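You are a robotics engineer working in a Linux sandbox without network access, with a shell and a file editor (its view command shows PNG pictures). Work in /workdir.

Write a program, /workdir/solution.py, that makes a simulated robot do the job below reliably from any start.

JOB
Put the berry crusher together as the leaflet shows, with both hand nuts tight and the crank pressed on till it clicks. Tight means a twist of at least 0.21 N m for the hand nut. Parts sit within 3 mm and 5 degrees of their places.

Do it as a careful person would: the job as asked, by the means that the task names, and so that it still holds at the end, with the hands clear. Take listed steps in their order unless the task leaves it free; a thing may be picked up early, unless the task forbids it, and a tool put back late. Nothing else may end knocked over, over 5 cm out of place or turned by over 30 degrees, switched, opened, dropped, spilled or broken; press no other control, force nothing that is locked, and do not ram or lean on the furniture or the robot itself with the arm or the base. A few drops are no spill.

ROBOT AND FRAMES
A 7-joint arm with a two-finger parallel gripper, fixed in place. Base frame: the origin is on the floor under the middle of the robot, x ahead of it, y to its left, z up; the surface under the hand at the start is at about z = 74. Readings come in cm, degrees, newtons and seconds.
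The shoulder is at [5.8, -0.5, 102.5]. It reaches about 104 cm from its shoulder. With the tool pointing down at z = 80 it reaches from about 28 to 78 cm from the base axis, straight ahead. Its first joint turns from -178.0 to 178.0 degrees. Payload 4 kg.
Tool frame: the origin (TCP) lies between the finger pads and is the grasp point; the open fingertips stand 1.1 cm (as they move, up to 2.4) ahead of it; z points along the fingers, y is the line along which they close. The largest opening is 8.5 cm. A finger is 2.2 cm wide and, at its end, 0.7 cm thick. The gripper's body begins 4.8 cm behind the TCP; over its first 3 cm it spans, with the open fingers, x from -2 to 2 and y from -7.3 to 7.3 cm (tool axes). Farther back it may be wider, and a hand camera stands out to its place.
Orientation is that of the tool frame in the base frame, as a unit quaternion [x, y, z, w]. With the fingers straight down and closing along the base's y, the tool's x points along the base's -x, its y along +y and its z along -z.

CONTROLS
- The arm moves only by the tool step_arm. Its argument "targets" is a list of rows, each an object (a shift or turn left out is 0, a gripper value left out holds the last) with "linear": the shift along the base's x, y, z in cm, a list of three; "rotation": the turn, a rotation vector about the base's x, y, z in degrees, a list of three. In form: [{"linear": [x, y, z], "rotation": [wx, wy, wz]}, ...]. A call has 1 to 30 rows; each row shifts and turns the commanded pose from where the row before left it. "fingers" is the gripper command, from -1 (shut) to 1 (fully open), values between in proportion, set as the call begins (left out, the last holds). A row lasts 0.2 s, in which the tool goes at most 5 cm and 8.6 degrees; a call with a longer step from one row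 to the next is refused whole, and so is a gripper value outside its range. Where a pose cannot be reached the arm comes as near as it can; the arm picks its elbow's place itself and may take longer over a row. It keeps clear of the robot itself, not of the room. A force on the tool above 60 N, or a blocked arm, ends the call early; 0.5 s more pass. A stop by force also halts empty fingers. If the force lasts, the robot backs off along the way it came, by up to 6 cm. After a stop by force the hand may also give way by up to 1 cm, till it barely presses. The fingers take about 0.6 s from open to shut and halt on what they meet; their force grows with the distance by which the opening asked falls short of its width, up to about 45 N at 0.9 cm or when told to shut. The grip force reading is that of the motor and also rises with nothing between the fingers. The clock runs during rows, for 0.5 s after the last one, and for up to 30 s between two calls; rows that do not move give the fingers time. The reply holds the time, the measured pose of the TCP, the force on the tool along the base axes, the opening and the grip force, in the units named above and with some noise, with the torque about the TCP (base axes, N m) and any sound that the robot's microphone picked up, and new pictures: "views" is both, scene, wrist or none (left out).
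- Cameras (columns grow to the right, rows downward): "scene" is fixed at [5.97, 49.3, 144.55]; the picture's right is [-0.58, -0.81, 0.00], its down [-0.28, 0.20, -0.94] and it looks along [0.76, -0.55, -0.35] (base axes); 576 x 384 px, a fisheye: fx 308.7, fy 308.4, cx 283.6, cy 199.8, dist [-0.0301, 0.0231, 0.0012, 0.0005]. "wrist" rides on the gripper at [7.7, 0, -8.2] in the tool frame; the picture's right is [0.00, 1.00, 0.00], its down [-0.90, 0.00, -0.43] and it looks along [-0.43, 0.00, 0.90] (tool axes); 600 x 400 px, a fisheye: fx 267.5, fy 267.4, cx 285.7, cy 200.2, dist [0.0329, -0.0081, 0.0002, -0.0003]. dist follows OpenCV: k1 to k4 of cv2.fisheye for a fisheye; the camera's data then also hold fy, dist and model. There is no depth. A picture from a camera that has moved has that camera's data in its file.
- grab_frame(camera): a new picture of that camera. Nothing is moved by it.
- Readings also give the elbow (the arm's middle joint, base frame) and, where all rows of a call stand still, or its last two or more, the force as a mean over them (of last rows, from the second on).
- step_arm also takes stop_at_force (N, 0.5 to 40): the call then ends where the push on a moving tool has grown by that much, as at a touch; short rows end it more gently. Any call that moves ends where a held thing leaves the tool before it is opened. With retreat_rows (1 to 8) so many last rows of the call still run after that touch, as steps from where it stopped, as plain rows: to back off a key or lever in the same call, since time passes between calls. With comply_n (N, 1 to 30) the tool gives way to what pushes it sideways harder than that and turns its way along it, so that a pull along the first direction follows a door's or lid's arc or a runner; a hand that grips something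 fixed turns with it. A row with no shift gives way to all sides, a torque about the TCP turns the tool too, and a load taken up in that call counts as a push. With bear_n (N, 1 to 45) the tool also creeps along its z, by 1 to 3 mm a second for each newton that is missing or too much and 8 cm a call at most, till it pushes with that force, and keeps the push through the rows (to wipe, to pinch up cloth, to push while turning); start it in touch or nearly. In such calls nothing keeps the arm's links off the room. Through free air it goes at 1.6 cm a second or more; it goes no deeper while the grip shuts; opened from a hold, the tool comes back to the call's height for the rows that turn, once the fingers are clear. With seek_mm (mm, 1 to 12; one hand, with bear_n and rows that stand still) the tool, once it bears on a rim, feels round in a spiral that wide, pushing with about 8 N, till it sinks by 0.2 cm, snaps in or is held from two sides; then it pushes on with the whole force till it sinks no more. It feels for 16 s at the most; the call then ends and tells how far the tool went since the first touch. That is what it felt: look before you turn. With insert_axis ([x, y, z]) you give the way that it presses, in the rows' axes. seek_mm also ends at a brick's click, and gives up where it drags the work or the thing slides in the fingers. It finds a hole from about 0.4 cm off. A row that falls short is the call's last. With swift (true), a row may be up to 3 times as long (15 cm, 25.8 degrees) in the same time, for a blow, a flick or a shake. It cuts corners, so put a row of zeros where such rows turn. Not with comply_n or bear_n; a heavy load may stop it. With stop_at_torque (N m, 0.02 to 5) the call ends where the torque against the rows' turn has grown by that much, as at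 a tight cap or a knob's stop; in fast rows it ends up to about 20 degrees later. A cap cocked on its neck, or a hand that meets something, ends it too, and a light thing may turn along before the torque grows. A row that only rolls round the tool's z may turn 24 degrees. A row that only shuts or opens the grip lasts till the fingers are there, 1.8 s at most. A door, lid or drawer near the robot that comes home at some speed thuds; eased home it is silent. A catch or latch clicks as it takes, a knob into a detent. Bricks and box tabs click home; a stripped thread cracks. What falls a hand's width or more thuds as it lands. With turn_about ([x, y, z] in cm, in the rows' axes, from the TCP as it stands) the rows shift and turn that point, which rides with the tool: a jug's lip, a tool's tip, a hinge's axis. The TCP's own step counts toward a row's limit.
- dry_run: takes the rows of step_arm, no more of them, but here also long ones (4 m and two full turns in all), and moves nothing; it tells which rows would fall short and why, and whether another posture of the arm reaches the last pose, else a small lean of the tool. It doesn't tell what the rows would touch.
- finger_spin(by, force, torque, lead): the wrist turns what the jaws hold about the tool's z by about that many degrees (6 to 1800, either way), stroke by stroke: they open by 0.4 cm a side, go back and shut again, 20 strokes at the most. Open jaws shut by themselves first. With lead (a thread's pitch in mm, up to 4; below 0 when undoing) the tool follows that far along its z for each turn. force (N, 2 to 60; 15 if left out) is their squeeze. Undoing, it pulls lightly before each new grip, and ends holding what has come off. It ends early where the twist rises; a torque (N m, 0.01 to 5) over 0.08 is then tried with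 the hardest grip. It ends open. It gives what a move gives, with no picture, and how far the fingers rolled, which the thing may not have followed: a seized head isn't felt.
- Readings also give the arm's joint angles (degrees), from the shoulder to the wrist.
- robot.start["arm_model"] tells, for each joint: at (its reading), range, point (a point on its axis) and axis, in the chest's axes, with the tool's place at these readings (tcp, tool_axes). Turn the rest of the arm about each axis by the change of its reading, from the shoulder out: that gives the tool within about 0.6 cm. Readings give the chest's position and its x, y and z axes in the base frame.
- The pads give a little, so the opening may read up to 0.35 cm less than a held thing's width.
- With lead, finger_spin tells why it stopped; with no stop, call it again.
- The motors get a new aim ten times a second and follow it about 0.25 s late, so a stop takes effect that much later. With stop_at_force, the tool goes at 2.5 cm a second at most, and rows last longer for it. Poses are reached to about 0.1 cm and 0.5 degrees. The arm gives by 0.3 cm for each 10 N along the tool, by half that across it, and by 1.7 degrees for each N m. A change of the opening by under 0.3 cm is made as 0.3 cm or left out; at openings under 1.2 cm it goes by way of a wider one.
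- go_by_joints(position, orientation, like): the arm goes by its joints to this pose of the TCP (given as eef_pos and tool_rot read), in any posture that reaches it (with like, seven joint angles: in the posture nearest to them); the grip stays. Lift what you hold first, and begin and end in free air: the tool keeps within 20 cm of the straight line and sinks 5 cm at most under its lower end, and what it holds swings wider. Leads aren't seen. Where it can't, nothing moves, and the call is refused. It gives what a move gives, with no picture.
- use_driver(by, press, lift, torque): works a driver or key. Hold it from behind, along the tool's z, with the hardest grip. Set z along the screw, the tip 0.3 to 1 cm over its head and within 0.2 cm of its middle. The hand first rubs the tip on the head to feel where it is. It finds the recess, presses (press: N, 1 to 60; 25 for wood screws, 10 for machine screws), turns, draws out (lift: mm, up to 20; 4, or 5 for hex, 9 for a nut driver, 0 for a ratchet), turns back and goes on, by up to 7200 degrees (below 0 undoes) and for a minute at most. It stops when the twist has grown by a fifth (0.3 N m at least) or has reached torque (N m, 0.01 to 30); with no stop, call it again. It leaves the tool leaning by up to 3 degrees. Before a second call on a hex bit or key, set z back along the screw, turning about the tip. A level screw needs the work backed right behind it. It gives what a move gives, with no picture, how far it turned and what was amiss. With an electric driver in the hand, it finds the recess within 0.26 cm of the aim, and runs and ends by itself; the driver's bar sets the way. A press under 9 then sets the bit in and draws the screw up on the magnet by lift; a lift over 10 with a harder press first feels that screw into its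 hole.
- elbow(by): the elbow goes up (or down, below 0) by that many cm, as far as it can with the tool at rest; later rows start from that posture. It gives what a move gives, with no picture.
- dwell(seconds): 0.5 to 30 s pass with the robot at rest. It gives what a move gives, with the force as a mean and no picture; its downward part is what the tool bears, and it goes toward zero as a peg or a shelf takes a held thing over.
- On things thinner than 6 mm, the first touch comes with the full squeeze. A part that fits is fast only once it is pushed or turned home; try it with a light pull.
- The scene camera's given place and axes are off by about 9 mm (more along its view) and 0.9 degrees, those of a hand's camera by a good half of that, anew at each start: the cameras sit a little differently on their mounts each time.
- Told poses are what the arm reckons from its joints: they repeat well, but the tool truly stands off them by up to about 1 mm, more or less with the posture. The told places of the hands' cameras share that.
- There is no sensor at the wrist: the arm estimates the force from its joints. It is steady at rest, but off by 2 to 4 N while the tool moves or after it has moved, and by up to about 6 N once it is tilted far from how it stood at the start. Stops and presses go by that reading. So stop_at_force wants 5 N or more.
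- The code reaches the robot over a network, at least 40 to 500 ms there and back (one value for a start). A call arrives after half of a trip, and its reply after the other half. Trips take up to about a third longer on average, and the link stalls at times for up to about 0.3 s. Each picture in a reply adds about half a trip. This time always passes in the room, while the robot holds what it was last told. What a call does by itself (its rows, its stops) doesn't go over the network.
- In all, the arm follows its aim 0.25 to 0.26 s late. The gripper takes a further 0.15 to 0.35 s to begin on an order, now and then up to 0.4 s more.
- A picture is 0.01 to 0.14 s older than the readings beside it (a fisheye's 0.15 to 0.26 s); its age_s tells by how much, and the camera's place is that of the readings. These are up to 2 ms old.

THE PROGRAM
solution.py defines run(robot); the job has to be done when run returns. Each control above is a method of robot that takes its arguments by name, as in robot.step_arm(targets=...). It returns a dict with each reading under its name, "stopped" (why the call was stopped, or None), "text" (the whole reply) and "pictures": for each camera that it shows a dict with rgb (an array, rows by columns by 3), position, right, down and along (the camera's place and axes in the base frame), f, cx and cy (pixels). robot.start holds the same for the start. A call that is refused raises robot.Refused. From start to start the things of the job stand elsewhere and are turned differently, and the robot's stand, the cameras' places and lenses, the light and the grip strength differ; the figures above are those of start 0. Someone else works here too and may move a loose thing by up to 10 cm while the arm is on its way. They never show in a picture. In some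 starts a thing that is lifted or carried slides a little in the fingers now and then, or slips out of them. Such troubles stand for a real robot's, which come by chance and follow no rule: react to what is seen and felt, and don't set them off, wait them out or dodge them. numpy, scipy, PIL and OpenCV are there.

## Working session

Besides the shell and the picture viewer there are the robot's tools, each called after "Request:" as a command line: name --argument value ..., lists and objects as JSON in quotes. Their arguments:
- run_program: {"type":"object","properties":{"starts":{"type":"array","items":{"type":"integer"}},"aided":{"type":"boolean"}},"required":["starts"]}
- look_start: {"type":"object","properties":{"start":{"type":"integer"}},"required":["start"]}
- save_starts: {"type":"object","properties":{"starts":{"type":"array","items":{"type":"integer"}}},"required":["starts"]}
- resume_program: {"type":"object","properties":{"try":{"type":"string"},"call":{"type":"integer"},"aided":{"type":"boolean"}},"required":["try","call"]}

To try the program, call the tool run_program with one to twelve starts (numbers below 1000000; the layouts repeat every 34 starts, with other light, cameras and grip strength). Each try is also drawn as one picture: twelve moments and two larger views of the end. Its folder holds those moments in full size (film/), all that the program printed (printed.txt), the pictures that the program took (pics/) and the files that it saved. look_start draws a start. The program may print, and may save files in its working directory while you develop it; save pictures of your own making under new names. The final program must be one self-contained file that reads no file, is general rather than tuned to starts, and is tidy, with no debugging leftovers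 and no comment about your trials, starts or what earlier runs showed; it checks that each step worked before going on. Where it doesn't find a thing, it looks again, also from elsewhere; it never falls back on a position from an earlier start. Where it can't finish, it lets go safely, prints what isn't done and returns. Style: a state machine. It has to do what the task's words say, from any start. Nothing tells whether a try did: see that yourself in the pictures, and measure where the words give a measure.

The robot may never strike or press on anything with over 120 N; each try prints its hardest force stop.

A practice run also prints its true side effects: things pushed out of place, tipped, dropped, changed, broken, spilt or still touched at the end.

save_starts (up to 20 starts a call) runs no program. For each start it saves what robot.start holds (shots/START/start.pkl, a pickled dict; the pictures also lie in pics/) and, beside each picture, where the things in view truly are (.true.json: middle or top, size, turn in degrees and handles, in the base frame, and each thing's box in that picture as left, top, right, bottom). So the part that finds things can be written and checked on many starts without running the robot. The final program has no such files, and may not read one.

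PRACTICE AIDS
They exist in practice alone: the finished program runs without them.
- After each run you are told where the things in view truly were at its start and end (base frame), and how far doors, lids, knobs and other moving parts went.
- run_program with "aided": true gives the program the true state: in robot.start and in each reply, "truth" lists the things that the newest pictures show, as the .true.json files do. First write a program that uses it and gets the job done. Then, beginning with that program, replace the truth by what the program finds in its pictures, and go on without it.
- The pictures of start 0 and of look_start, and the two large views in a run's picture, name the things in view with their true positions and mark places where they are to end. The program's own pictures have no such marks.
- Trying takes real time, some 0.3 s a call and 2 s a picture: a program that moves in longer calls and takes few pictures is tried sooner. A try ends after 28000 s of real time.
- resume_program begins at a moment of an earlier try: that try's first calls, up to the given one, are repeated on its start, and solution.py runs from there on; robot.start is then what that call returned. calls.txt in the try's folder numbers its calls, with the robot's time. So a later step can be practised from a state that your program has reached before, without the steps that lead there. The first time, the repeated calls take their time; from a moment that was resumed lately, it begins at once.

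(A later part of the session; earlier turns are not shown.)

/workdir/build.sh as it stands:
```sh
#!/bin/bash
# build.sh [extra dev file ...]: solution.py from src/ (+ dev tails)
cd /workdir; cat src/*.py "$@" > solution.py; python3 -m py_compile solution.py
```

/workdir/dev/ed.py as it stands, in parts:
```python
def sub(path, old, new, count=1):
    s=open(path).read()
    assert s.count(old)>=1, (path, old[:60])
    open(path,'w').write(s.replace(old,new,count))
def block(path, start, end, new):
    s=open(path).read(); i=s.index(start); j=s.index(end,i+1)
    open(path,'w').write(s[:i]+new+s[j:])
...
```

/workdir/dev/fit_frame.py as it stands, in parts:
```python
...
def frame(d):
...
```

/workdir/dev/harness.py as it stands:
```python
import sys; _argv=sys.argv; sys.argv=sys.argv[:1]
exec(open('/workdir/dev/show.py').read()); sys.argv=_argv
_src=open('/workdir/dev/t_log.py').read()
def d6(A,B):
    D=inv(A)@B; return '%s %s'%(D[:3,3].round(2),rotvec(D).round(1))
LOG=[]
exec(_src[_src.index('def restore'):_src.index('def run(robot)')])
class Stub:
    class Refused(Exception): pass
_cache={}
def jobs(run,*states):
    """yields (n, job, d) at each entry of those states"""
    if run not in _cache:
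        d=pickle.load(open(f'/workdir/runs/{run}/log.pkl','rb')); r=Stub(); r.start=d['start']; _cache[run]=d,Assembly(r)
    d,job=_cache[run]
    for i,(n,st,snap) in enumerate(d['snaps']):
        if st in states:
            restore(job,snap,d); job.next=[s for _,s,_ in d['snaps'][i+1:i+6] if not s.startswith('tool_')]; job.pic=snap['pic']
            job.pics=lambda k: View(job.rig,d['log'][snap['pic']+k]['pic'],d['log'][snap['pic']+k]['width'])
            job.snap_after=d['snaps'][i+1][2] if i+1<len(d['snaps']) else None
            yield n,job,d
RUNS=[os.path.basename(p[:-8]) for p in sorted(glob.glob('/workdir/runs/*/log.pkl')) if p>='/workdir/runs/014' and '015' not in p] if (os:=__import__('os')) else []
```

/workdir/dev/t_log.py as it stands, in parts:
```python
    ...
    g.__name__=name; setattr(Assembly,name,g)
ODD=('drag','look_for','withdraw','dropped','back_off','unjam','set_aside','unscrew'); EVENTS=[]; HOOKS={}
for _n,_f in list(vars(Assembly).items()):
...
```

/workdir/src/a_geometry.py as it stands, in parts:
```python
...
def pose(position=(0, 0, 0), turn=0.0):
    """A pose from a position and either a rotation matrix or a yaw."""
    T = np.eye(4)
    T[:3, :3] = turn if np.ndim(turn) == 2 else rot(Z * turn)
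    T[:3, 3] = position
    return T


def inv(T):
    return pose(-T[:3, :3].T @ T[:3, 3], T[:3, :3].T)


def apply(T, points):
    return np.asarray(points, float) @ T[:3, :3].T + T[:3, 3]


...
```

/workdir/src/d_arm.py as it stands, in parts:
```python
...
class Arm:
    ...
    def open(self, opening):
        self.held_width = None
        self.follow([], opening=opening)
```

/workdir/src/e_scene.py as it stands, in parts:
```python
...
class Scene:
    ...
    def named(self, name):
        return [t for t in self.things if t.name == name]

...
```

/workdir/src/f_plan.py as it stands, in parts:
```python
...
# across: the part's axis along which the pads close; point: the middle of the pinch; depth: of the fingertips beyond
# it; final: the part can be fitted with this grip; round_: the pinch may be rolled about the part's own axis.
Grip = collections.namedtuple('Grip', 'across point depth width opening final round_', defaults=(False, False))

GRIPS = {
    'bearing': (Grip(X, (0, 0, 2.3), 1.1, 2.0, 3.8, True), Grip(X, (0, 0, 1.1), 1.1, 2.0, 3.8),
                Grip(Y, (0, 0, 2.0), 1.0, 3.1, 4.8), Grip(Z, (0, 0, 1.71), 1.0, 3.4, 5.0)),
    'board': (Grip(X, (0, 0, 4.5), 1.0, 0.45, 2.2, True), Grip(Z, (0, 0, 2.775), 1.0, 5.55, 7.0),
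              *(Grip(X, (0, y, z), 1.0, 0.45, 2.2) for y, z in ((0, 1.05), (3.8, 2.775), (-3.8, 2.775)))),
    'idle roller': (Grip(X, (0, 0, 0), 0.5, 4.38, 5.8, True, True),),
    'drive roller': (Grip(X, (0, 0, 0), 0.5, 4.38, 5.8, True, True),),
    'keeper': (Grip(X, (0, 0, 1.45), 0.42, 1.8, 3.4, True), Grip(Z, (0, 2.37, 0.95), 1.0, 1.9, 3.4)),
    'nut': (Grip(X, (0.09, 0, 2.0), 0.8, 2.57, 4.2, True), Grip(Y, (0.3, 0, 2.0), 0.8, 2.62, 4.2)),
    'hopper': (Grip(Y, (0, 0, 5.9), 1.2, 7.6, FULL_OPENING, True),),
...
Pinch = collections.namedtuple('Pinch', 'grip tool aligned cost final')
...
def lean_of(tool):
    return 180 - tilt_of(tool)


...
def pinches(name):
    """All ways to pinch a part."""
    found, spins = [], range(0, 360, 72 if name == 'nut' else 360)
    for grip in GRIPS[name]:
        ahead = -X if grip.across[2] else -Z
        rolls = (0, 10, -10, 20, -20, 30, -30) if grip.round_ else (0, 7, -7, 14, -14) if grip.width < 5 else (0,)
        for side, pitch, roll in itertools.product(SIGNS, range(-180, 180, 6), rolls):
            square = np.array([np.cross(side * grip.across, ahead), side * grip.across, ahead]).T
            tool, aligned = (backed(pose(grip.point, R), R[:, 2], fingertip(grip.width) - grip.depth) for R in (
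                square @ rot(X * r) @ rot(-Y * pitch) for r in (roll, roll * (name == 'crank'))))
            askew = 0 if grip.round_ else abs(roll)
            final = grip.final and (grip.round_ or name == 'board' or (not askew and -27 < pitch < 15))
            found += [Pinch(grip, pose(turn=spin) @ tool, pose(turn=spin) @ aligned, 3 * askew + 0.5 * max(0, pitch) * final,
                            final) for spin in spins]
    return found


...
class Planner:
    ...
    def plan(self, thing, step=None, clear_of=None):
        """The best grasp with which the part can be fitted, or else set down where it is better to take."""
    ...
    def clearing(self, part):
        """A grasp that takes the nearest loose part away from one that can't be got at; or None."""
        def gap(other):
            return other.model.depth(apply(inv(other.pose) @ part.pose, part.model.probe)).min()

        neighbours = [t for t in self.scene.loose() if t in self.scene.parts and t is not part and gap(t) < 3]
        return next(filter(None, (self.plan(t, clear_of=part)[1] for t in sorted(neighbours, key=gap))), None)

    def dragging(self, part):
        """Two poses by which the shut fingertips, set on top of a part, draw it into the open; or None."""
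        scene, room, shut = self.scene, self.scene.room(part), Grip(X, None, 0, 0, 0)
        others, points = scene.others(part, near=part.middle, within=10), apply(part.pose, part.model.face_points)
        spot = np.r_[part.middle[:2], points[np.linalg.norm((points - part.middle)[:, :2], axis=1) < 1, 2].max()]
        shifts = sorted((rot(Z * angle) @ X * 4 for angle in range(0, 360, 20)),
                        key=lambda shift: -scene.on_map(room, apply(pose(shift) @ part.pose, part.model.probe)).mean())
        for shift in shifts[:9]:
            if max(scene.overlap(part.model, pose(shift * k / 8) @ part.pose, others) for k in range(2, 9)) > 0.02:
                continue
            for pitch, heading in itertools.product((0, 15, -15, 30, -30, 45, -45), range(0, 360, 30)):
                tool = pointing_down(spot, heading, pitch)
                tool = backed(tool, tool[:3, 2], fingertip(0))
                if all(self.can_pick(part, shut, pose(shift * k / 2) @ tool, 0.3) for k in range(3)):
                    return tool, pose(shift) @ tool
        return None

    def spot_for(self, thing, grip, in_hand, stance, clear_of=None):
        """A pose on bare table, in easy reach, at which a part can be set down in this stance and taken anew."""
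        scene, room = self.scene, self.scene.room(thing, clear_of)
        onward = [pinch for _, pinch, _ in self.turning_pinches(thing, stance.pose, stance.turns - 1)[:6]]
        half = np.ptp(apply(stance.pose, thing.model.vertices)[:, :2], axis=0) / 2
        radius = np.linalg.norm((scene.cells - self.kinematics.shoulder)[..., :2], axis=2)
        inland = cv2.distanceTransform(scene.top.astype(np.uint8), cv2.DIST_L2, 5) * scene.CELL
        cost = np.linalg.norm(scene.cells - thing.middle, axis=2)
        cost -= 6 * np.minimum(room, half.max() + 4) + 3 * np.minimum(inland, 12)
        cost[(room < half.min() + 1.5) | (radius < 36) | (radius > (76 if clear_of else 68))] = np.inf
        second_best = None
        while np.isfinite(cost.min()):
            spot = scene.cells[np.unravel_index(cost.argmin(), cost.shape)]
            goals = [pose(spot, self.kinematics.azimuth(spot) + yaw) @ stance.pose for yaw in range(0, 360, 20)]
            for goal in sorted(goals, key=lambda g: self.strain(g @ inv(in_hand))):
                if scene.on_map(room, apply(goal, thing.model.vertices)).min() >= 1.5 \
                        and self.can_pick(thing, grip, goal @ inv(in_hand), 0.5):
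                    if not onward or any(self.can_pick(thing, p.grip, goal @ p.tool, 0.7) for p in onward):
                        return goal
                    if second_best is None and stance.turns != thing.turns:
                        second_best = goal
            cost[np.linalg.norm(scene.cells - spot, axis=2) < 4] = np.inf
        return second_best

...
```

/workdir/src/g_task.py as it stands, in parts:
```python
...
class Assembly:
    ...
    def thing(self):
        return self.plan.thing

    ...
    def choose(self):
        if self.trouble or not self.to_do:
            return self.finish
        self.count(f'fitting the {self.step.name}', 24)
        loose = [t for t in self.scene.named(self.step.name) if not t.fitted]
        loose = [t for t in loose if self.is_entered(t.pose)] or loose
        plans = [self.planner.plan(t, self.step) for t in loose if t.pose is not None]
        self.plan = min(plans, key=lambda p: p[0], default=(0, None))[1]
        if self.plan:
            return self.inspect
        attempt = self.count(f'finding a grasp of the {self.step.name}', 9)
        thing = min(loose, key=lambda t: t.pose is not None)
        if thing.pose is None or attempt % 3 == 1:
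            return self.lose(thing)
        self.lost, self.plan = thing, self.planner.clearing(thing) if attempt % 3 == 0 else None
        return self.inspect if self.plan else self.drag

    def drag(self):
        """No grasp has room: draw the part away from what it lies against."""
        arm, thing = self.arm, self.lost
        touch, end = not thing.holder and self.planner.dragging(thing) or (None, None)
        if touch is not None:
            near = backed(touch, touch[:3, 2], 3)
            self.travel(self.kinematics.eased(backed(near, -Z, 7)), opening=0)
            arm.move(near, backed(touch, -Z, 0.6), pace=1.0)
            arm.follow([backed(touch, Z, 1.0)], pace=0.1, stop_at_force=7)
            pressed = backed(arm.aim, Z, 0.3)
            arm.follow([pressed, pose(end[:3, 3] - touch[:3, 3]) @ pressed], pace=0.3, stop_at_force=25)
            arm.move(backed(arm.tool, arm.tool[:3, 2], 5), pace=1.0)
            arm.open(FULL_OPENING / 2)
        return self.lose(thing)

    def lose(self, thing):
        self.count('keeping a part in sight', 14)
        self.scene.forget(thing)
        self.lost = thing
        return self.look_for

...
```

View /tmp/a.png

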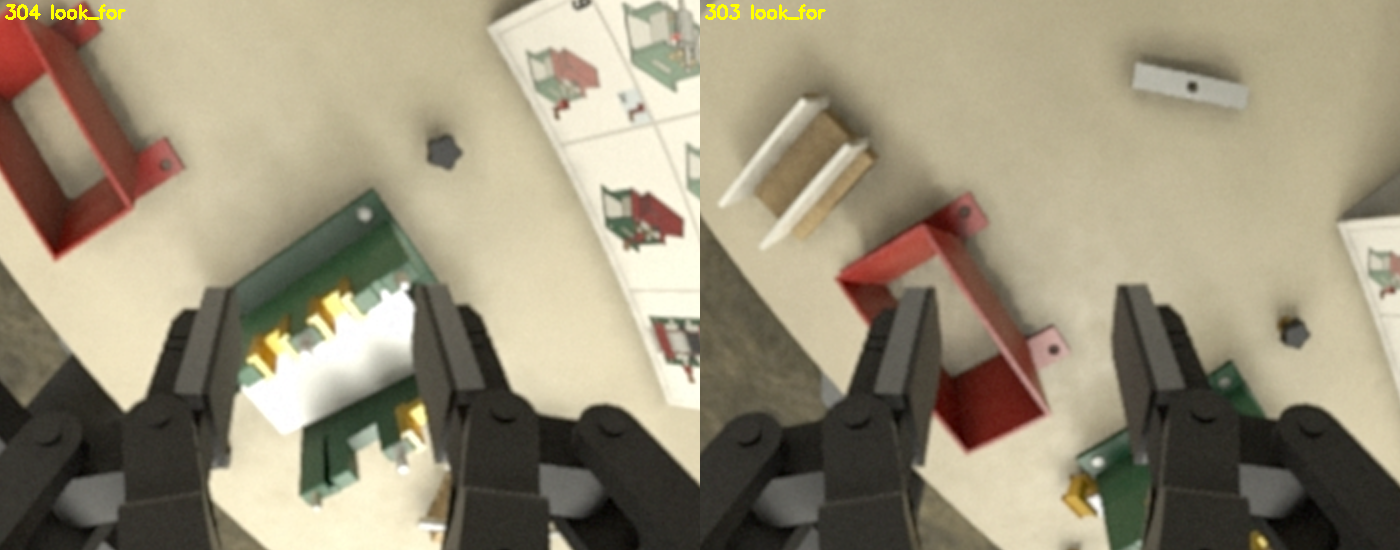

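```bash
cd /workdir; cat > /tmp/t14.py <<'EOF'
exec(open('/workdir/dev/harness.py').read())
for run,N in (('022_start22',207),('024_start22',218),('024_start22',258),('024_start22',290)):
  for n,job,d in jobs(run,'choose'):
    if n!=N: continue
    t=[t for t in job.scene.named('bearing') if not t.fitted][0]
    L=inv(job.scene.frame.pose)@t.pose
    print(run,n,'in frame',apply(L,t.model.centre).round(2),'X',L[:3,0].round(2),'Y',L[:3,1].round(2),'Z',L[:3,2].round(2))
    base=GRIPS['bearing']
    for extra in ([Grip(Z,(0,0,1.71),-0.4,3.4,4.4)],[Grip(Z,(0,0,1.71),-0.7,3.4,4.4)],[Grip(X,(0,0,1.71),-0.7,2.0,3.0)],[Grip(X,(0,0,1.71),-0.3,2.0,3.0)],[Grip(X,(0,y,z),0.3,2.0,3.0) for y in(-1.1,1.1) for z in (0.6,2.8)]):
        GRIPS['bearing']=base+tuple(extra); pinches.cache_clear(); t0=time.time()
        c,p=job.planner.plan(t,job.step)
        print('   ',extra[0][:3],c,None if p is None else (round(lean_of(p.pick)),p.goal[2,:3].round(1)),round(time.time()-t0,1))
    GRIPS['bearing']=base
EOF
python3 /tmp/t14.py
```

```text
022_start22 207 in frame [-9.8   4.7   1.57] X [-1. -0. -0.] Y [ 0. -0. -1.] Z [ 0. -1.  0.]
    (array([0., 0., 1.]), (0, 0, 1.71), -0.4) inf None 2.8
    (array([0., 0., 1.]), (0, 0, 1.71), -0.7) 233.6069879212168 (6, array([ 0., -1.,  0.])) 2.6
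    (array([1., 0., 0.]), (0, 0, 1.71), -0.7) inf None 3.3
    (array([1., 0., 0.]), (0, 0, 1.71), -0.3) inf None 3.0
    (array([1., 0., 0.]), (0, -1.1, 0.6), 0.3) inf None 5.0
024_start22 218 in frame [-10.13   5.09   1.93] X [-0.81 -0.01 -0.59] Y [ 0.59 -0.   -0.81] Z [ 0.   -1.    0.01]
    (array([0., 0., 1.]), (0, 0, 1.71), -0.4) 252.37559948339276 (6, array([ 0., -1.,  0.])) 1.7
    (array([0., 0., 1.]), (0, 0, 1.71), -0.7) 240.41079303160865 (6, array([ 0., -1.,  0.])) 1.6
    (array([1., 0., 0.]), (0, 0, 1.71), -0.7) inf None 1.3
    (array([1., 0., 0.]), (0, 0, 1.71), -0.3) inf None 1.3
    (array([1., 0., 0.]), (0, -1.1, 0.6), 0.3) 169.01465601465816 (49, array([0., 0., 1.])) 1.0
024_start22 258 in frame [-9.87  5.09  1.93] X [-0.89  0.01 -0.46] Y [ 0.46  0.04 -0.89] Z [ 0.01 -1.   -0.04]
    (array([0., 0., 1.]), (0, 0, 1.71), -0.4) 254.63796492820885 (4, array([ 0., -1.,  0.])) 1.8
    (array([0., 0., 1.]), (0, 0, 1.71), -0.7) 248.2492700475274 (4, array([ 0., -1.,  0.])) 1.9
    (array([1., 0., 0.]), (0, 0, 1.71), -0.7) 301.6485936365021 (45, array([ 0., -1.,  0.])) 2.2
    (array([1., 0., 0.]), (0, 0, 1.71), -0.3) inf None 1.5
    (array([1., 0., 0.]), (0, -1.1, 0.6), 0.3) 169.01321573557868 (45, array([0., 0., 1.])) 1.1
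024_start22 290 in frame [-9.87  5.1   1.9 ] X [ 0.9  -0.01  0.44] Y [-0.44 -0.    0.9 ] Z [-0.01 -1.   -0.01]
    (array([0., 0., 1.]), (0, 0, 1.71), -0.4) 252.97219736432186 (2, array([0., 1., 0.])) 1.9
    (array([0., 0., 1.]), (0, 0, 1.71), -0.7) 252.49022012752783 (2, array([0., 1., 0.])) 2.0
    (array([1., 0., 0.]), (0, 0, 1.71), -0.7) inf None 1.6
    (array([1., 0., 0.]), (0, 0, 1.71), -0.3) inf None 1.5
    (array([1., 0., 0.]), (0, -1.1, 0.6), 0.3) 170.43569383513196 (43, array([0., 0., 1.])) 1.1
```

```bash
cd /workdir; cp -r src /tmp/src_024; cat > /tmp/e1.py <<'EOF'
exec(open('/workdir/dev/ed.py').read())
block(F,"    def dragging(self, part):","    def spot_for(","")
block(G,"    def drag(self):","    def lose(self, thing):","")
sub(G,"""        if thing.pose is None or attempt % 3 == 1:
            return self.lose(thing)
        self.lost, self.plan = thing, self.planner.clearing(thing) if attempt % 3 == 0 else None
        return self.inspect if self.plan else self.drag
""","""        if thing.pose is not None and attempt % 2 == 0:
            self.plan = self.planner.clearing(thing)
        return self.inspect if self.plan else self.lose(thing)
""")
sub(F,"""# it; final: the part can be fitted with this grip; round_: the pinch may be rolled about the part's own axis.
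Grip = collections.namedtuple('Grip', 'across point depth width opening final round_', defaults=(False, False))
""","""# it; final: the part can be fitted with this grip; round_: the pinch may be rolled about the part's own axis;
# cost: high for the slight grips by which a part is fished out of a tight spot.
Grip = collections.namedtuple('Grip', 'across point depth width opening final round_ cost', defaults=(False, False, 0))
""")
sub(F,"""Grip(Z, (0, 0, 1.71), 1.0, 3.4, 5.0)),
""","""Grip(Z, (0, 0, 1.71), 1.0, 3.4, 5.0),
                Grip(Z, (0, 0, 1.71), -0.6, 3.4, 4.4, cost=300),
                *(Grip(X, (0, y, z), 0.3, 2.0, 3.0, cost=300) for y in (-1.1, 1.1) for z in (0.6, 2.8))),
""")
sub(F,"""Grip(Z, (0, 2.37, 0.95), 1.0, 1.9, 3.4)),
""","""Grip(Z, (0, 2.37, 0.95), 1.0, 1.9, 3.4),
               *(Grip(X, (0, y, 1.35), 0.3, 1.8, 2.8, cost=300) for y in (-3.4, 3.4))),
""")
sub(F,"""            found += [Pinch(grip, pose(turn=spin) @ tool, pose(turn=spin) @ aligned, 3 * askew + 0.5 * max(0, pitch) * final,
                            final) for spin in spins]
""","""            cost = grip.cost + 3 * askew + 0.5 * max(0, pitch) * final
            found += [Pinch(grip, pose(turn=spin) @ tool, pose(turn=spin) @ aligned, cost, final) for spin in spins]
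""")
sub(L,"ODD=('drag',","ODD=(")
EOF
cat dev/ed.py; python3 /tmp/e1.py; ./build.sh dev/t_log.py; cat > /tmp/t14.py <<'EOF'
exec(open('/workdir/dev/harness.py').read())
for run,N in (('022_start22',207),('024_start22',218),('024_start22',258),('024_start22',290),('022_start24',133)):
  for n,job,d in jobs(run,'choose'):
    if n!=N: continue
    t=[t for t in job.scene.named('bearing') if not t.fitted][0]
    t0=time.time()
    c,p=job.planner.plan(t,job.step)
    print(run,n,c,None if p is None else (p.grip[:3],round(lean_of(p.pick)),(inv(job.scene.frame.pose)@p.pick)[:3,2].round(2),p.goal[2,:3].round(1)),round(time.time()-t0,1))
EOF
python3 /tmp/t14.py; printf '022_start22 207 choose\nglobals().update(STOP_AFTER=4); job.to_do[:]=STEPS[3:]; job.tries.clear()\n' > dev/resume.txt
```

```text
def sub(path, old, new, count=1):
    s=open(path).read()
    assert s.count(old)>=1, (path, old[:60])
    open(path,'w').write(s.replace(old,new,count))
def block(path, start, end, new):
    s=open(path).read(); i=s.index(start); j=s.index(end,i+1)
    open(path,'w').write(s[:i]+new+s[j:])
A,B,C,D,E,F,G=['/workdir/src/'+n+'.py' for n in('a_geometry','b_models','c_vision','d_arm','e_scene','f_plan','g_task')]
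L='/workdir/dev/t_log.py'
022_start22 207 537.5951021935421 ((array([0., 0., 1.]), (0, 0, 1.71), -0.6), 6, array([ 0.11, -0.  , -0.99]), array([ 0., -1.,  0.])) 4.8
024_start22 218 469.0146560146582 ((array([1., 0., 0.]), (0, -1.1, 2.8), 0.3), 49, array([ 0.25,  0.72, -0.65]), array([0., 0., 1.])) 1.2
024_start22 258 469.0132157355787 ((array([1., 0., 0.]), (0, -1.1, 2.8), 0.3), 45, array([ 0.19,  0.68, -0.71]), array([0., 0., 1.])) 1.3
024_start22 290 470.43569383513193 ((array([1., 0., 0.]), (0, 1.1, 2.8), 0.3), 43, array([ 0.19,  0.65, -0.73]), array([0., 0., 1.])) 1.3
022_start24 133 inf None 1.0
```

Request:
resume_program --try "022_start22" --call 207

```text
start 22: the program ran to its end; ended at 763 s after 37 calls; force stops 0; side effects: none; picture: runs/025_start22/film.png
truly, at the start (base frame, cm): brass bearing middle [39.2, -12.0, 75.7], turned 100.0 degrees; brass bearing middle [35.7, 4.1, 75.7], turned 121.0 degrees; brass bearing middle [51.6, 15.0, 75.7], turned 172.0 degrees; brass bearing middle [42.6, 13.6, 75.7], turned 43.0 degrees; splash board middle [43.4, 47.6, 77.6], turned 9.0 degrees; splash board middle [44.1, 43.2, 77.6], turned 9.0 degrees; long drive roller middle [60.0, -20.3, 77.2], turned 40.0 degrees; black idle roller middle [53.5, -24.4, 77.2], turned 40.0 degrees; keeper bar middle [38.6, -21.7, 74.9], turned -148.0 degrees; keeper bar middle [71.2, 33.1, 74.9], turned 46.0 degrees; red hopper middle [45.8, 28.7, 77.6], turned -5.0 degrees; hand nut middle [37.7, -1.2, 75.3], turned 65.0 degrees; hand nut middle [68.4, 9.9, 75.3], turned -35.0 degrees; red crank middle [50.0, -42.9, 79.6], turned -119.0 degrees; board stand middle [43.7, 45.4, 75.2], turned -81.0 degrees
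truly, at the end (base frame, cm): brass bearing middle [56.4, 7.3, 83.5], turned -90.0 degrees; brass bearing middle [51.7, -3.3, 83.5], turned 90.0 degrees; brass bearing middle [56.4, -3.3, 83.5], turned 90.0 degrees; brass bearing middle [51.7, 7.3, 83.5], turned 90.0 degrees; splash board middle [43.4, 47.6, 77.6], turned 9.0 degrees; splash board middle [44.1, 43.2, 77.6], turned 9.0 degrees; long drive roller middle [60.0, -20.3, 77.2], turned 40.0 degrees; black idle roller middle [53.5, -24.4, 77.2], turned 40.0 degrees; keeper bar middle [40.5, -30.3, 74.9], turned -142.0 degrees; keeper bar middle [71.2, 33.1, 74.9], turned 46.0 degrees; red hopper middle [45.8, 28.8, 77.6], turned -5.0 degrees; hand nut middle [37.7, -1.2, 75.3], turned 65.0 degrees; hand nut middle [68.4, 9.9, 75.3], turned -35.0 degrees; red crank middle [50.0, -42.9, 79.6], turned -119.0 degrees; roller cradle middle [56.5, -21.9, 75.8], turned -50.0 degrees; leaflet middle [85.7, -5.7, 87.3], turned -92.0 degrees
left 10 cpu 16 slid#214(bearing 1.07 34) set_aside#214(bearing) slid#216(bearing 0.19 0)
```

Request:
run_program --starts '[27,28,29,30,31,32,33,36]'

```text
start 27: the program ran to its end; ended at 903 s after 219 calls; force stops 0; side effects: none; picture: runs/026_start27/film.png
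truly, at the start (base frame, cm): brass bearing middle [74.4, 25.6, 75.7], turned -56.0 degrees; brass bearing middle [73.6, 7.5, 75.7], turned 177.0 degrees; brass bearing middle [52.0, -6.7, 75.7], turned -35.0 degrees; brass bearing middle [82.1, -14.6, 75.7], turned -2.0 degrees; splash board middle [60.8, 40.3, 77.6], turned 21.0 degrees; splash board middle [62.4, 36.2, 77.6], turned 21.0 degrees; long drive roller middle [62.3, -34.1, 77.2], turned 8.0 degrees; black idle roller middle [54.6, -34.2, 77.2], turned 8.0 degrees; keeper bar middle [51.8, -22.1, 74.9], turned 89.0 degrees; keeper bar middle [52.3, 3.4, 74.9], turned -86.0 degrees; red hopper middle [57.4, 18.1, 77.6], turned 11.0 degrees; hand nut middle [51.0, -12.6, 75.3], turned 78.0 degrees; hand nut middle [50.4, 39.7, 75.3], turned -179.0 degrees; red crank middle [55.9, -51.9, 79.6], turned -55.0 degrees
truly, at the end (base frame, cm): brass bearing middle [66.4, -13.3, 83.5], turned -90.0 degrees; brass bearing middle [66.4, -2.7, 83.5], turned 90.0 degrees; brass bearing middle [61.7, -13.3, 83.5], turned -90.0 degrees; brass bearing middle [61.7, -2.7, 83.5], turned 90.0 degrees; splash board middle [69.5, -8.1, 82.4], turned -90.0 degrees; long drive roller middle [61.6, -8.9, 83.5], turned 0.0 degrees; black idle roller middle [66.4, -8.1, 83.5], turned 0.0 degrees; keeper bar middle [64.1, -13.3, 85.2], turned 90.0 degrees; keeper bar middle [64.1, -2.6, 85.2], turned -90.0 degrees; red hopper middle [64.1, -8.0, 88.8], turned -90.0 degrees; hand nut middle [64.0, -13.2, 87.5], turned 86.0 degrees; hand nut middle [64.0, -2.6, 87.5], turned 68.0 degrees; red crank middle [61.6, -19.7, 80.8], turned 3.0 degrees; roller cradle middle [58.4, -33.6, 75.8], turned -82.0 degrees
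The berry crusher is put together.
left 0 cpu 47 look_for#151(nut) slid#200(hopper 0.08 0)

start 28: the program ran to its end; ended at 1044 s after 241 calls; force stops 0; side effects: none; picture: runs/026_start28/film.png
truly, at the start (base frame, cm): brass bearing middle [62.1, 19.2, 75.7], turned 128.0 degrees; brass bearing middle [69.1, 23.9, 75.7], turned -69.0 degrees; brass bearing middle [41.3, -2.4, 75.7], turned -4.0 degrees; brass bearing middle [57.5, -33.4, 75.7], turned 178.0 degrees; splash board middle [44.5, 54.0, 77.6], turned -17.0 degrees; splash board middle [43.2, 49.8, 77.6], turned -17.0 degrees; long drive roller middle [52.7, -19.3, 77.2], turned 9.0 degrees; black idle roller middle [45.1, -19.5, 77.2], turned 9.0 degrees; keeper bar middle [62.0, -10.6, 74.9], turned -139.0 degrees; keeper bar middle [69.9, 35.3, 74.9], turned 100.0 degrees; red hopper middle [46.6, 27.8, 77.6], turned -1.0 degrees; hand nut middle [37.0, -18.0, 75.3], turned 176.0 degrees; hand nut middle [58.0, 43.0, 75.3], turned 62.0 degrees; red crank middle [37.4, -38.2, 79.6], turned -87.0 degrees; roller cradle middle [48.9, -18.9, 75.8], turned -81.0 degrees; crank rest middle [37.4, -36.6, 77.9], turned -87.0 degrees
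truly, at the end (base frame, cm): brass bearing middle [51.7, 1.7, 83.5], turned 90.0 degrees; brass bearing middle [56.4, 1.7, 83.5], turned -90.0 degrees; splash board middle [48.5, 7.1, 82.4], turned 90.0 degrees; splash board middle [59.5, 7.1, 82.4], turned 90.0 degrees; long drive roller middle [51.7, 6.1, 83.5], turned 0.0 degrees; black idle roller middle [56.4, 7.0, 83.5], turned 180.0 degrees; keeper bar middle [54.1, 12.3, 85.2], turned -90.0 degrees; keeper bar middle [54.1, 1.7, 85.2], turned 90.0 degrees; red hopper middle [54.1, 7.1, 88.8], turned -90.0 degrees; hand nut middle [53.9, 1.7, 87.5], turned 175.0 degrees; hand nut middle [54.0, 12.2, 87.5], turned -67.0 degrees; red crank middle [51.7, -4.7, 80.8], turned 159.0 degrees; roller cradle middle [48.8, -18.9, 75.8], turned -81.0 degrees; leaflet middle [78.7, -2.9, 87.3], turned -93.0 degrees
The berry crusher is put together.
left 0 cpu 60 withdraw#67(board) look_for#69(board) withdraw#77(board) look_for#79(board) withdraw#87(board) look_for#89(board) slid#100(board 0.07 0) slid#114(board 0.08 0) withdraw#206(hopper) look_for#208(hopper) slid#221(hopper 0.12 0)

start 29: the program ran to its end; ended at 1021 s after 229 calls; force stops 0; side effects: none; picture: runs/026_start29/film.png
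truly, at the start (base frame, cm): brass bearing middle [69.3, 13.7, 75.7], turned 159.0 degrees; brass bearing middle [50.0, 1.6, 75.7], turned 153.0 degrees; brass bearing middle [54.5, -32.2, 75.7], turned 2.0 degrees; brass bearing middle [45.1, -1.1, 75.7], turned -14.0 degrees; splash board middle [48.9, 21.3, 77.6], turned 29.0 degrees; splash board middle [51.0, 17.5, 77.6], turned 29.0 degrees; long drive roller middle [60.8, -45.0, 77.2], turned -1.0 degrees; black idle roller middle [53.2, -43.9, 77.2], turned -1.0 degrees; keeper bar middle [43.9, -25.3, 74.9], turned 29.0 degrees; keeper bar middle [73.1, 21.9, 74.9], turned -152.0 degrees; red hopper middle [67.0, -3.9, 77.6], turned 68.0 degrees; hand nut middle [46.7, -50.0, 75.3], turned -109.0 degrees; hand nut middle [39.9, 18.6, 75.3], turned 173.0 degrees; red crank middle [47.9, -65.0, 79.6], turned -114.0 degrees; board stand middle [49.9, 19.4, 75.2], turned -61.0 degrees
truly, at the end (base frame, cm): brass bearing middle [61.4, -23.3, 83.5], turned 90.0 degrees; brass bearing middle [56.7, -23.4, 83.5], turned -90.0 degrees; splash board middle [64.5, -18.1, 82.4], turned -90.0 degrees; long drive roller middle [56.7, -19.1, 83.5], turned 0.0 degrees; black idle roller middle [61.4, -18.1, 83.5], turned 0.0 degrees; keeper bar middle [59.1, -23.4, 85.2], turned 90.0 degrees; red hopper middle [59.1, -18.1, 88.8], turned 90.0 degrees; hand nut middle [59.0, -23.4, 87.5], turned -92.0 degrees; red crank middle [47.9, -65.0, 79.6], turned -114.0 degrees; crank rest middle [48.6, -63.5, 77.9], turned -114.0 degrees; roller cradle middle [57.0, -43.9, 75.8], turned -91.0 degrees
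Stopped: finding a grasp of the crank did not work in 9 tries. Not fitted: crank
left 1 cpu 53 slid#68(board 0.34 0) slid#80(board 0.46 0) slid#103(drive roller 0.12 0) look_for#149(nut) look_for#185(crank) look_for#188(crank) look_for#190(crank) look_for#194(crank) look_for#204(crank) look_for#206(crank) look_for#210(crank) look_for#212(crank) look_for#223(crank)

start 30: the program ran to its end; ended at 882 s after 204 calls; force stops 0; side effects: none; picture: runs/026_start30/film.png
truly, at the start (base frame, cm): brass bearing middle [44.2, 6.6, 75.7], turned 15.0 degrees; brass bearing middle [52.4, 45.3, 75.7], turned -15.0 degrees; brass bearing middle [43.5, -8.9, 75.7], turned 109.0 degrees; brass bearing middle [41.7, 0.2, 75.7], turned -161.0 degrees; splash board middle [50.6, 38.7, 77.6], turned 14.0 degrees; splash board middle [51.6, 34.4, 77.6], turned 14.0 degrees; long drive roller middle [65.5, -32.8, 77.2], turned 4.0 degrees; black idle roller middle [57.9, -32.3, 77.2], turned 4.0 degrees; keeper bar middle [58.1, -19.7, 74.9], turned -99.0 degrees; keeper bar middle [63.7, 14.6, 74.9], turned 139.0 degrees; red hopper middle [47.6, 20.6, 77.6], turned 3.0 degrees; hand nut middle [50.1, -36.6, 75.3], turned 23.0 degrees; hand nut middle [70.8, 36.8, 75.3], turned 44.0 degrees; red crank middle [43.0, -35.1, 79.6], turned -89.0 degrees; crank rest middle [43.0, -33.5, 77.9], turned -89.0 degrees
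truly, at the end (base frame, cm): brass bearing middle [56.7, 2.3, 83.5], turned 90.0 degrees; brass bearing middle [61.4, 2.3, 83.5], turned -90.0 degrees; brass bearing middle [56.6, -8.3, 83.5], turned -90.0 degrees; brass bearing middle [61.4, -8.3, 83.5], turned -90.0 degrees; long drive roller middle [56.6, -3.9, 83.5], turned -1.0 degrees; black idle roller middle [61.4, -3.0, 83.5], turned 0.0 degrees; keeper bar middle [59.1, 2.2, 85.2], turned -90.0 degrees; keeper bar middle [59.0, -8.3, 85.2], turned 90.0 degrees; red hopper middle [59.1, -3.0, 88.8], turned -90.0 degrees; hand nut middle [59.1, 2.3, 87.5], turned 33.0 degrees; hand nut middle [59.1, -8.3, 87.5], turned -5.0 degrees; red crank middle [56.6, -14.7, 80.8], turned 0.0 degrees; roller cradle middle [61.6, -32.0, 75.8], turned -86.0 degrees; crank rest middle [43.0, -33.5, 77.9], turned -89.0 degrees; leaflet middle [85.0, 0.1, 87.3], turned -91.0 degrees
The berry crusher is put together.
left 0 cpu 36 slid#94(idle roller 0.11 0) slid#127(keeper 0.07 0) slid#185(hopper 0.10 0)

start 31: the program ran to its end; ended at 963 s after 216 calls; force stops 0; side effects: none; picture: runs/026_start31/film.png
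truly, at the start (base frame, cm): brass bearing middle [40.6, -30.8, 75.7], turned 59.0 degrees; brass bearing middle [11.5, -50.4, 75.7], turned -27.0 degrees; brass bearing middle [30.5, -29.3, 75.7], turned 17.0 degrees; brass bearing middle [43.1, -58.6, 75.7], turned -115.0 degrees; splash board middle [71.2, -10.7, 77.6], turned -48.0 degrees; splash board middle [68.0, -13.7, 77.6], turned -48.0 degrees; long drive roller middle [19.2, -62.3, 77.2], turned -47.0 degrees; black idle roller middle [14.8, -56.0, 77.2], turned -47.0 degrees; keeper bar middle [19.0, -39.5, 74.9], turned -94.0 degrees; keeper bar middle [64.9, -0.8, 74.9], turned -57.0 degrees; red hopper middle [48.9, -17.0, 77.6], turned -43.0 degrees; hand nut middle [30.3, -70.7, 75.3], turned 39.0 degrees; hand nut middle [55.8, -27.7, 75.3], turned 151.0 degrees; red crank middle [-1.1, -62.8, 79.6], turned -143.0 degrees
truly, at the end (base frame, cm): brass bearing middle [34.2, -46.0, 83.5], turned 45.0 degrees; brass bearing middle [37.6, -49.3, 83.5], turned -135.0 degrees; long drive roller middle [37.3, -42.9, 83.5], turned -45.0 degrees; black idle roller middle [41.2, -45.6, 83.5], turned -45.0 degrees; keeper bar middle [35.9, -47.7, 85.2], turned -135.0 degrees; red hopper middle [39.7, -43.9, 88.8], turned -135.0 degrees; hand nut middle [35.9, -47.5, 87.5], turned 42.0 degrees; red crank middle [29.6, -50.5, 80.8], turned -34.0 degrees; roller cradle middle [17.4, -58.8, 75.8], turned -138.0 degrees; leaflet middle [59.8, -62.6, 87.3], turned -138.0 degrees; crank rest middle [0.1, -61.8, 77.9], turned -143.0 degrees
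The berry crusher is put together.
left 0 cpu 35 slid#56(bearing 0.12 0)

start 32: the program ran to its end; ended at 869 s after 203 calls; force stops 0; side effects: none; picture: runs/026_start32/film.png
truly, at the start (base frame, cm): brass bearing middle [62.2, 9.8, 75.7], turned -144.0 degrees; brass bearing middle [44.5, -6.0, 75.7], turned 100.0 degrees; brass bearing middle [65.9, -26.1, 75.7], turned -174.0 degrees; brass bearing middle [40.5, 7.5, 75.7], turned -115.0 degrees; splash board middle [57.0, 39.9, 77.6], turned -29.0 degrees; splash board middle [54.8, 36.0, 77.6], turned -29.0 degrees; long drive roller middle [58.3, -28.6, 77.2], turned -3.0 degrees; black idle roller middle [50.7, -27.3, 77.2], turned -3.0 degrees; keeper bar middle [43.2, -27.5, 74.9], turned -30.0 degrees; keeper bar middle [66.6, 18.8, 74.9], turned -3.0 degrees; red hopper middle [49.8, 23.3, 77.6], turned 82.0 degrees; hand nut middle [41.5, -53.0, 75.3], turned 154.0 degrees; hand nut middle [40.6, 2.7, 75.3], turned -170.0 degrees; red crank middle [57.2, -47.8, 79.6], turned -109.0 degrees; roller cradle middle [54.6, -27.5, 75.8], turned -93.0 degrees; crank rest middle [57.7, -46.3, 77.9], turned -109.0 degrees
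truly, at the end (base frame, cm): brass bearing middle [61.4, -8.3, 83.5], turned -90.0 degrees; brass bearing middle [56.7, -8.3, 83.5], turned -90.0 degrees; splash board middle [64.5, -3.1, 82.4], turned -90.0 degrees; long drive roller middle [56.7, -3.9, 83.5], turned 0.0 degrees; black idle roller middle [61.4, -3.0, 83.5], turned 0.0 degrees; keeper bar middle [59.1, -8.4, 85.2], turned 90.0 degrees; red hopper middle [59.1, -3.1, 88.8], turned 90.0 degrees; hand nut middle [58.9, -8.3, 87.5], turned 141.0 degrees; red crank middle [56.7, -14.7, 80.8], turned 5.0 degrees; roller cradle middle [54.5, -27.4, 75.8], turned -93.0 degrees; leaflet middle [85.1, -7.0, 87.3], turned -87.0 degrees; crank rest middle [57.7, -46.2, 77.9], turned -109.0 degrees
The berry crusher is put together.
left 0 cpu 46 slid#23(bearing 0.43 0) look_for#40(bearing) slid#102(idle roller 0.09 0) slid#113(drive roller 0.11 0) slid#136(keeper 0.10 0) slid#183(hopper 0.10 0)

start 33: the program ran to its end; ended at 1042 s after 237 calls; force stops 0; side effects: none; picture: runs/026_start33/film.png
truly, at the start (base frame, cm): brass bearing middle [63.7, 31.9, 75.7], turned -179.0 degrees; brass bearing middle [38.5, 38.1, 75.7], turned 85.0 degrees; brass bearing middle [83.6, 2.6, 75.7], turned -178.0 degrees; brass bearing middle [72.8, 18.3, 75.7], turned 1.0 degrees; splash board middle [16.7, 47.6, 77.6], turned 24.0 degrees; splash board middle [18.5, 43.5, 77.6], turned 24.0 degrees; long drive roller middle [73.3, 2.1, 77.2], turned 47.0 degrees; black idle roller middle [67.4, -2.8, 77.2], turned 47.0 degrees; keeper bar middle [48.5, 11.2, 74.9], turned -127.0 degrees; keeper bar middle [51.3, 45.5, 74.9], turned -84.0 degrees; red hopper middle [29.1, 33.2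, 77.6], turned 43.0 degrees; hand nut middle [55.6, 4.8, 75.3], turned 169.0 degrees; hand nut middle [38.7, 18.0, 75.3], turned -62.0 degrees; red crank middle [65.0, -13.1, 79.6], turned -47.0 degrees; crank rest middle [64.0, -11.9, 77.9], turned -47.0 degrees; roller cradle middle [70.1, 0.0, 75.8], turned -43.0 degrees
truly, at the end (base frame, cm): brass bearing middle [56.5, 16.5, 83.5], turned -45.0 degrees; brass bearing middle [59.9, 19.9, 83.5], turned -45.0 degrees; splash board middle [50.5, 18.1, 82.4], turned -45.0 degrees; long drive roller middle [53.5, 19.6, 83.5], turned 44.0 degrees; black idle roller middle [56.2, 23.5, 83.5], turned 45.0 degrees; keeper bar middle [58.3, 18.2, 85.2], turned -45.0 degrees; red hopper middle [54.6, 22.0, 88.8], turned -45.0 degrees; hand nut middle [58.1, 18.1, 87.5], turned -119.0 degrees; red crank middle [61.1, 11.9, 80.8], turned 45.0 degrees; roller cradle middle [70.1, 0.0, 75.8], turned -42.0 degrees; crank rest middle [63.9, -11.9, 77.9], turned -47.0 degrees
The berry crusher is put together.
left 0 cpu 40 slid#46(bearing 0.37 0) withdraw#112(drive roller) look_for#114(drive roller) withdraw#121(drive roller) look_for#123(drive roller) slid#133(drive roller 0.16 0) slid#156(keeper 0.25 4) set_aside#156(keeper) slid#229(crank 0.25 0)

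start 36: the program ran to its end; ended at 902 s after 228 calls; force stops 0; side effects: none; picture: runs/026_start36/film.png
truly, at the start (base frame, cm): brass bearing middle [58.7, 20.7, 75.7], turned 97.0 degrees; brass bearing middle [60.7, 11.6, 75.7], turned -104.0 degrees; brass bearing middle [72.4, -14.4, 75.7], turned 155.0 degrees; brass bearing middle [47.0, -15.4, 75.7], turned 10.0 degrees; splash board middle [55.1, 34.8, 77.6], turned 7.0 degrees; splash board middle [55.6, 30.5, 77.6], turned 7.0 degrees; long drive roller middle [59.5, -31.5, 77.2], turned 4.0 degrees; black idle roller middle [51.9, -31.0, 77.2], turned 4.0 degrees; keeper bar middle [43.8, -29.0, 74.9], turned -150.0 degrees; keeper bar middle [70.5, 23.2, 74.9], turned 139.0 degrees; red hopper middle [47.8, 15.0, 77.6], turned 2.0 degrees; hand nut middle [71.6, -33.0, 75.3], turned 113.0 degrees; hand nut middle [76.2, 0.7, 75.3], turned 108.0 degrees; red crank middle [50.3, -46.2, 79.6], turned -86.0 degrees; board stand middle [55.3, 32.6, 75.2], turned -83.0 degrees
truly, at the end (base frame, cm): brass bearing middle [61.4, -13.3, 83.5], turned -90.0 degrees; brass bearing middle [56.7, -13.3, 83.5], turned 90.0 degrees; splash board middle [53.5, -8.0, 82.4], turned -90.0 degrees; splash board middle [64.5, -8.1, 82.4], turned -90.0 degrees; long drive roller middle [56.7, -8.9, 83.5], turned -1.0 degrees; black idle roller middle [61.4, -8.1, 83.5], turned 0.0 degrees; keeper bar middle [59.1, -13.4, 85.2], turned 90.0 degrees; red hopper middle [59.1, -8.0, 88.8], turned -90.0 degrees; hand nut middle [58.9, -13.2, 87.5], turned 120.0 degrees; red crank middle [56.6, -19.7, 80.8], turned 1.0 degrees; roller cradle middle [55.6, -30.7, 75.8], turned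 -86.0 degrees; crank rest middle [50.2, -44.6, 77.9], turned -86.0 degrees; leaflet middle [94.3, -9.1, 87.3], turned -94.0 degrees
The berry crusher is put together.
left 0 cpu 39 slid#45(bearing 0.20 0) slid#69(bearing 0.32 0) slid#128(drive roller 0.10 0) slid#151(keeper 0.03 0) slid#209(hopper 0.10 0)
```

```bash
cd /workdir; dev/lg 026_start28 60 102 | cut -c1-200; echo; dev/lg 026_start33 105 135 | cut -c1-200; echo;  dev/lg 026_start29 180 195 | cut -c1-200
```

```text
 #60 {saf: 16} 14 z 85.40 F [-4.1, -1.2, 5.8] Tz -0.02 w 1.99 g 35.0 |
 left -0.06 off [-0.06 -0. 0.06] [ 0.2 -0.1 0. ]
 seated 0.69 [-0.02 0.08 -0. ] [0.2 0.1 0.1] proud 0.60 at 0.6
> choose #62 t=182 board
 at [43.1 49.87 77.52] final True lean 0/0 cpu 0.5
 q 0.80 [42.94 49.85 77.52] 72.8
 #67 {fingers: -1.0} 1 z 80.72 F [-2.07, -0.6, -0.49] Tz -0.1 w 0.47 g 31.2 |
> withdraw #67 t=196 board
> look_for #69 t=199 board
 found (array([43.06, 49.71, 77.51]), array([0., 0., 1.]), 73) last [42.94 49.85 77.52] cpu 0.7
> choose #71 t=207 board
 at [43.06 49.71 77.51] final True lean 0/0 cpu 0.3
 q 0.78 [42.95 49.85 77.51] 73.2
 #77 {fingers: -1.0} 1 z 80.73 F [-1.18, -0.33, 0.03] Tz 0.12 w 0.47 g 32.2 |
> withdraw #77 t=224 board
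> look_for #79 t=227 board
 found (array([43.05, 49.69, 77.51]), array([ 0., -0., 1.]), 73) last [42.95 49.85 77.51] cpu 0.7
> choose #82 t=238 board
 at [43.05 49.69 77.51] final True lean 0/0 cpu 0.3
 q 0.75 [42.92 49.73 77.51] 73.1
 #87 {fingers: -1.0} 1 z 80.63 F [-0.71, 0.55, 1.98] Tz 0.17 w 0.47 g 31.9 |
> withdraw #87 t=254 board
> look_for #89 t=257 board
 found (array([43.03, 49.7 , 77.51]), array([0., 0., 1.]), 73) last [42.92 49.73 77.51] cpu 0.6
> choose #92 t=267 board
 at [43.03 49.7 77.51] final True lean 0/0 cpu 0.4
 q 0.67 [42.93 49.73 77.51] 73.3
 #97 {fingers: -1.0} 1 z 80.64 F [-1.26, 0.13, 1.18] Tz 0.14 w 0.47 g 32.3 |
 gripped [-0.07 0.05 -0.05] [ 0. -0. -0.1] w 0.47 [0.54 0.44 0.54]
 hold slid True [-0.01 0. 0.07] [-0. -0. -0.] [0.82 0.35 0.68] was 0.62
 frame_here [-0.01 -0.03 0.01] [-0. -0. 0.] off [-0.03 0.06 -0.02] [-0.2 -0. -0.1]
 #102 {saf: 16} 22 z 85.45 F [-3.2, -3.4, 8.8] Tz 0.08 w 0.47 g 31.7 |
 left 0.02 off [-0.05 0.08 -0.02] [ 0.2 -0.1 -0.1]

 #105 {saf: 16} 8 z 87.48 F [-0.3, -0.5, -1.0] Tz -0.1 w 4.28 g 42.6 |
 left 2.06 off [-0. -0.03 -2.06] [ 0. -0. 0.1]
 seated 0.79 [ 0.02 -0.15 -0.01] [-0. 0. 0.3] proud 0.63 at 0.6
> choose #107 t=313 drive roller
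 at [73.48 2.13 77.21] final True lean 0/0 cpu 0.1
 q 0.68 [73.46 2.17 77.21] 47.1
 #112 {fingers: -1.0} 1 z 78.93 F [-0.34, -0.52, -0.56] Tz -0.13 w 4.28 g 42.9 |
> withdraw #112 t=327 drive roller
> look_for #114 t=330 drive roller
 found (array([73.48, 2.18, 77.2 ]), array([-0., 0., 1.]), 48) last [73.46 2.17 77.21] cpu 1.5
> choose #116 t=338 drive roller
 at [73.48 2.18 77.2 ] final True lean 0/0 cpu 0.1
 q 0.60 [73.49 2.26 77.2 ] 47.9
 #121 {fingers: -1.0} 1 z 78.99 F [-1.31, -0.47, 0.41] Tz -0.03 w 4.28 g 42.7 |
> withdraw #121 t=354 drive roller
> look_for #123 t=358 drive roller
 found (array([73.56, 2.25, 77.2 ]), array([-0., -0., 1.]), 48) last [73.49 2.26 77.2 ] cpu 1.3
> choose #125 t=366 drive roller
 at [73.56 2.25 77.2 ] final True lean 0/0 cpu 0.0
 q 0.59 [73.53 2.29 77.2 ] 48.3
 #131 {fingers: -1.0} 1 z 78.89 F [-0.5, -0.85, -0.3] Tz 0.0 w 4.28 g 42.4 |
 gripped [-0.07 0. -0.05] [-0. -0. 0.2] w 4.28 [0.58 0.62 0.88]
 hold slid True [ 0. -0. 0.16] [ 0. 0. -0.] [0.8 0.69 0.92] was 0.61
 frame_here [ 0.01 -0.05 -0. ] [0. 0. 0.1] off [0.01 0.02 0.02] [ 0.2 -0.2 0.1]
 #135 {saf: 16} 8 z 87.26 F [-1.5, -0.8, -4.0] Tz -0.2 w 4.28 g 43.8 |
 left 2.02 off [ 0.01 0. -2.02] [ 0.2 -0.2 0.1]

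 hold slid False [ 0. -0. -0.] [ 0. -0. 0.] [0.84 0.84 0.96] was 0.84
 frame_here [ 0.01 0.04 -0. ] [-0. -0. -0.] off [-0.02 0.06 0. ] [0. 0.2 0.1]
 #183 {saf: 16} 13 z 91.43 F [-1.6, -0.5, 3.2] Tz 0.06 w 7.58 g 35.8 |
 left 0.08 off [ 0.01 0.04 -0.08] [-0.2 0.3 -0. ]
 seated 0.91 [-0.03 0.06 0.01] [ 0.2 -0.1 0. ] proud 0.65 at 0.6
> choose #185 t=862 crank
> look_for #185 t=862 crank
 found (array([ 47.86, -65.01, 79.5 ]), array([ 0., -0., 1.]), -23) last [ 47.89 -65.06 79.5 ] cpu 1.0
> choose #188 t=875 crank
> look_for #188 t=875 crank
 found (array([ 47.86, -65. , 79.5 ]), array([ 0., -0., 1.]), -23) last [ 47.86 -65.01 79.5 ] cpu 1.0
> choose #190 t=886 crank
> look_for #190 t=886 crank
 found (array([ 47.85, -65.01, 79.5 ]), array([-0., -0., 1.]), -23) last [ 47.86 -65. 79.5 ] cpu 1.2
> choose #194 t=903 crank
> look_for #194 t=903 crank
 found (array([ 47.9 , -65.08, 79.5 ]), array([0., 0., 1.]), -23) last [ 47.85 -65.01 79.5 ] cpu 2.4
```

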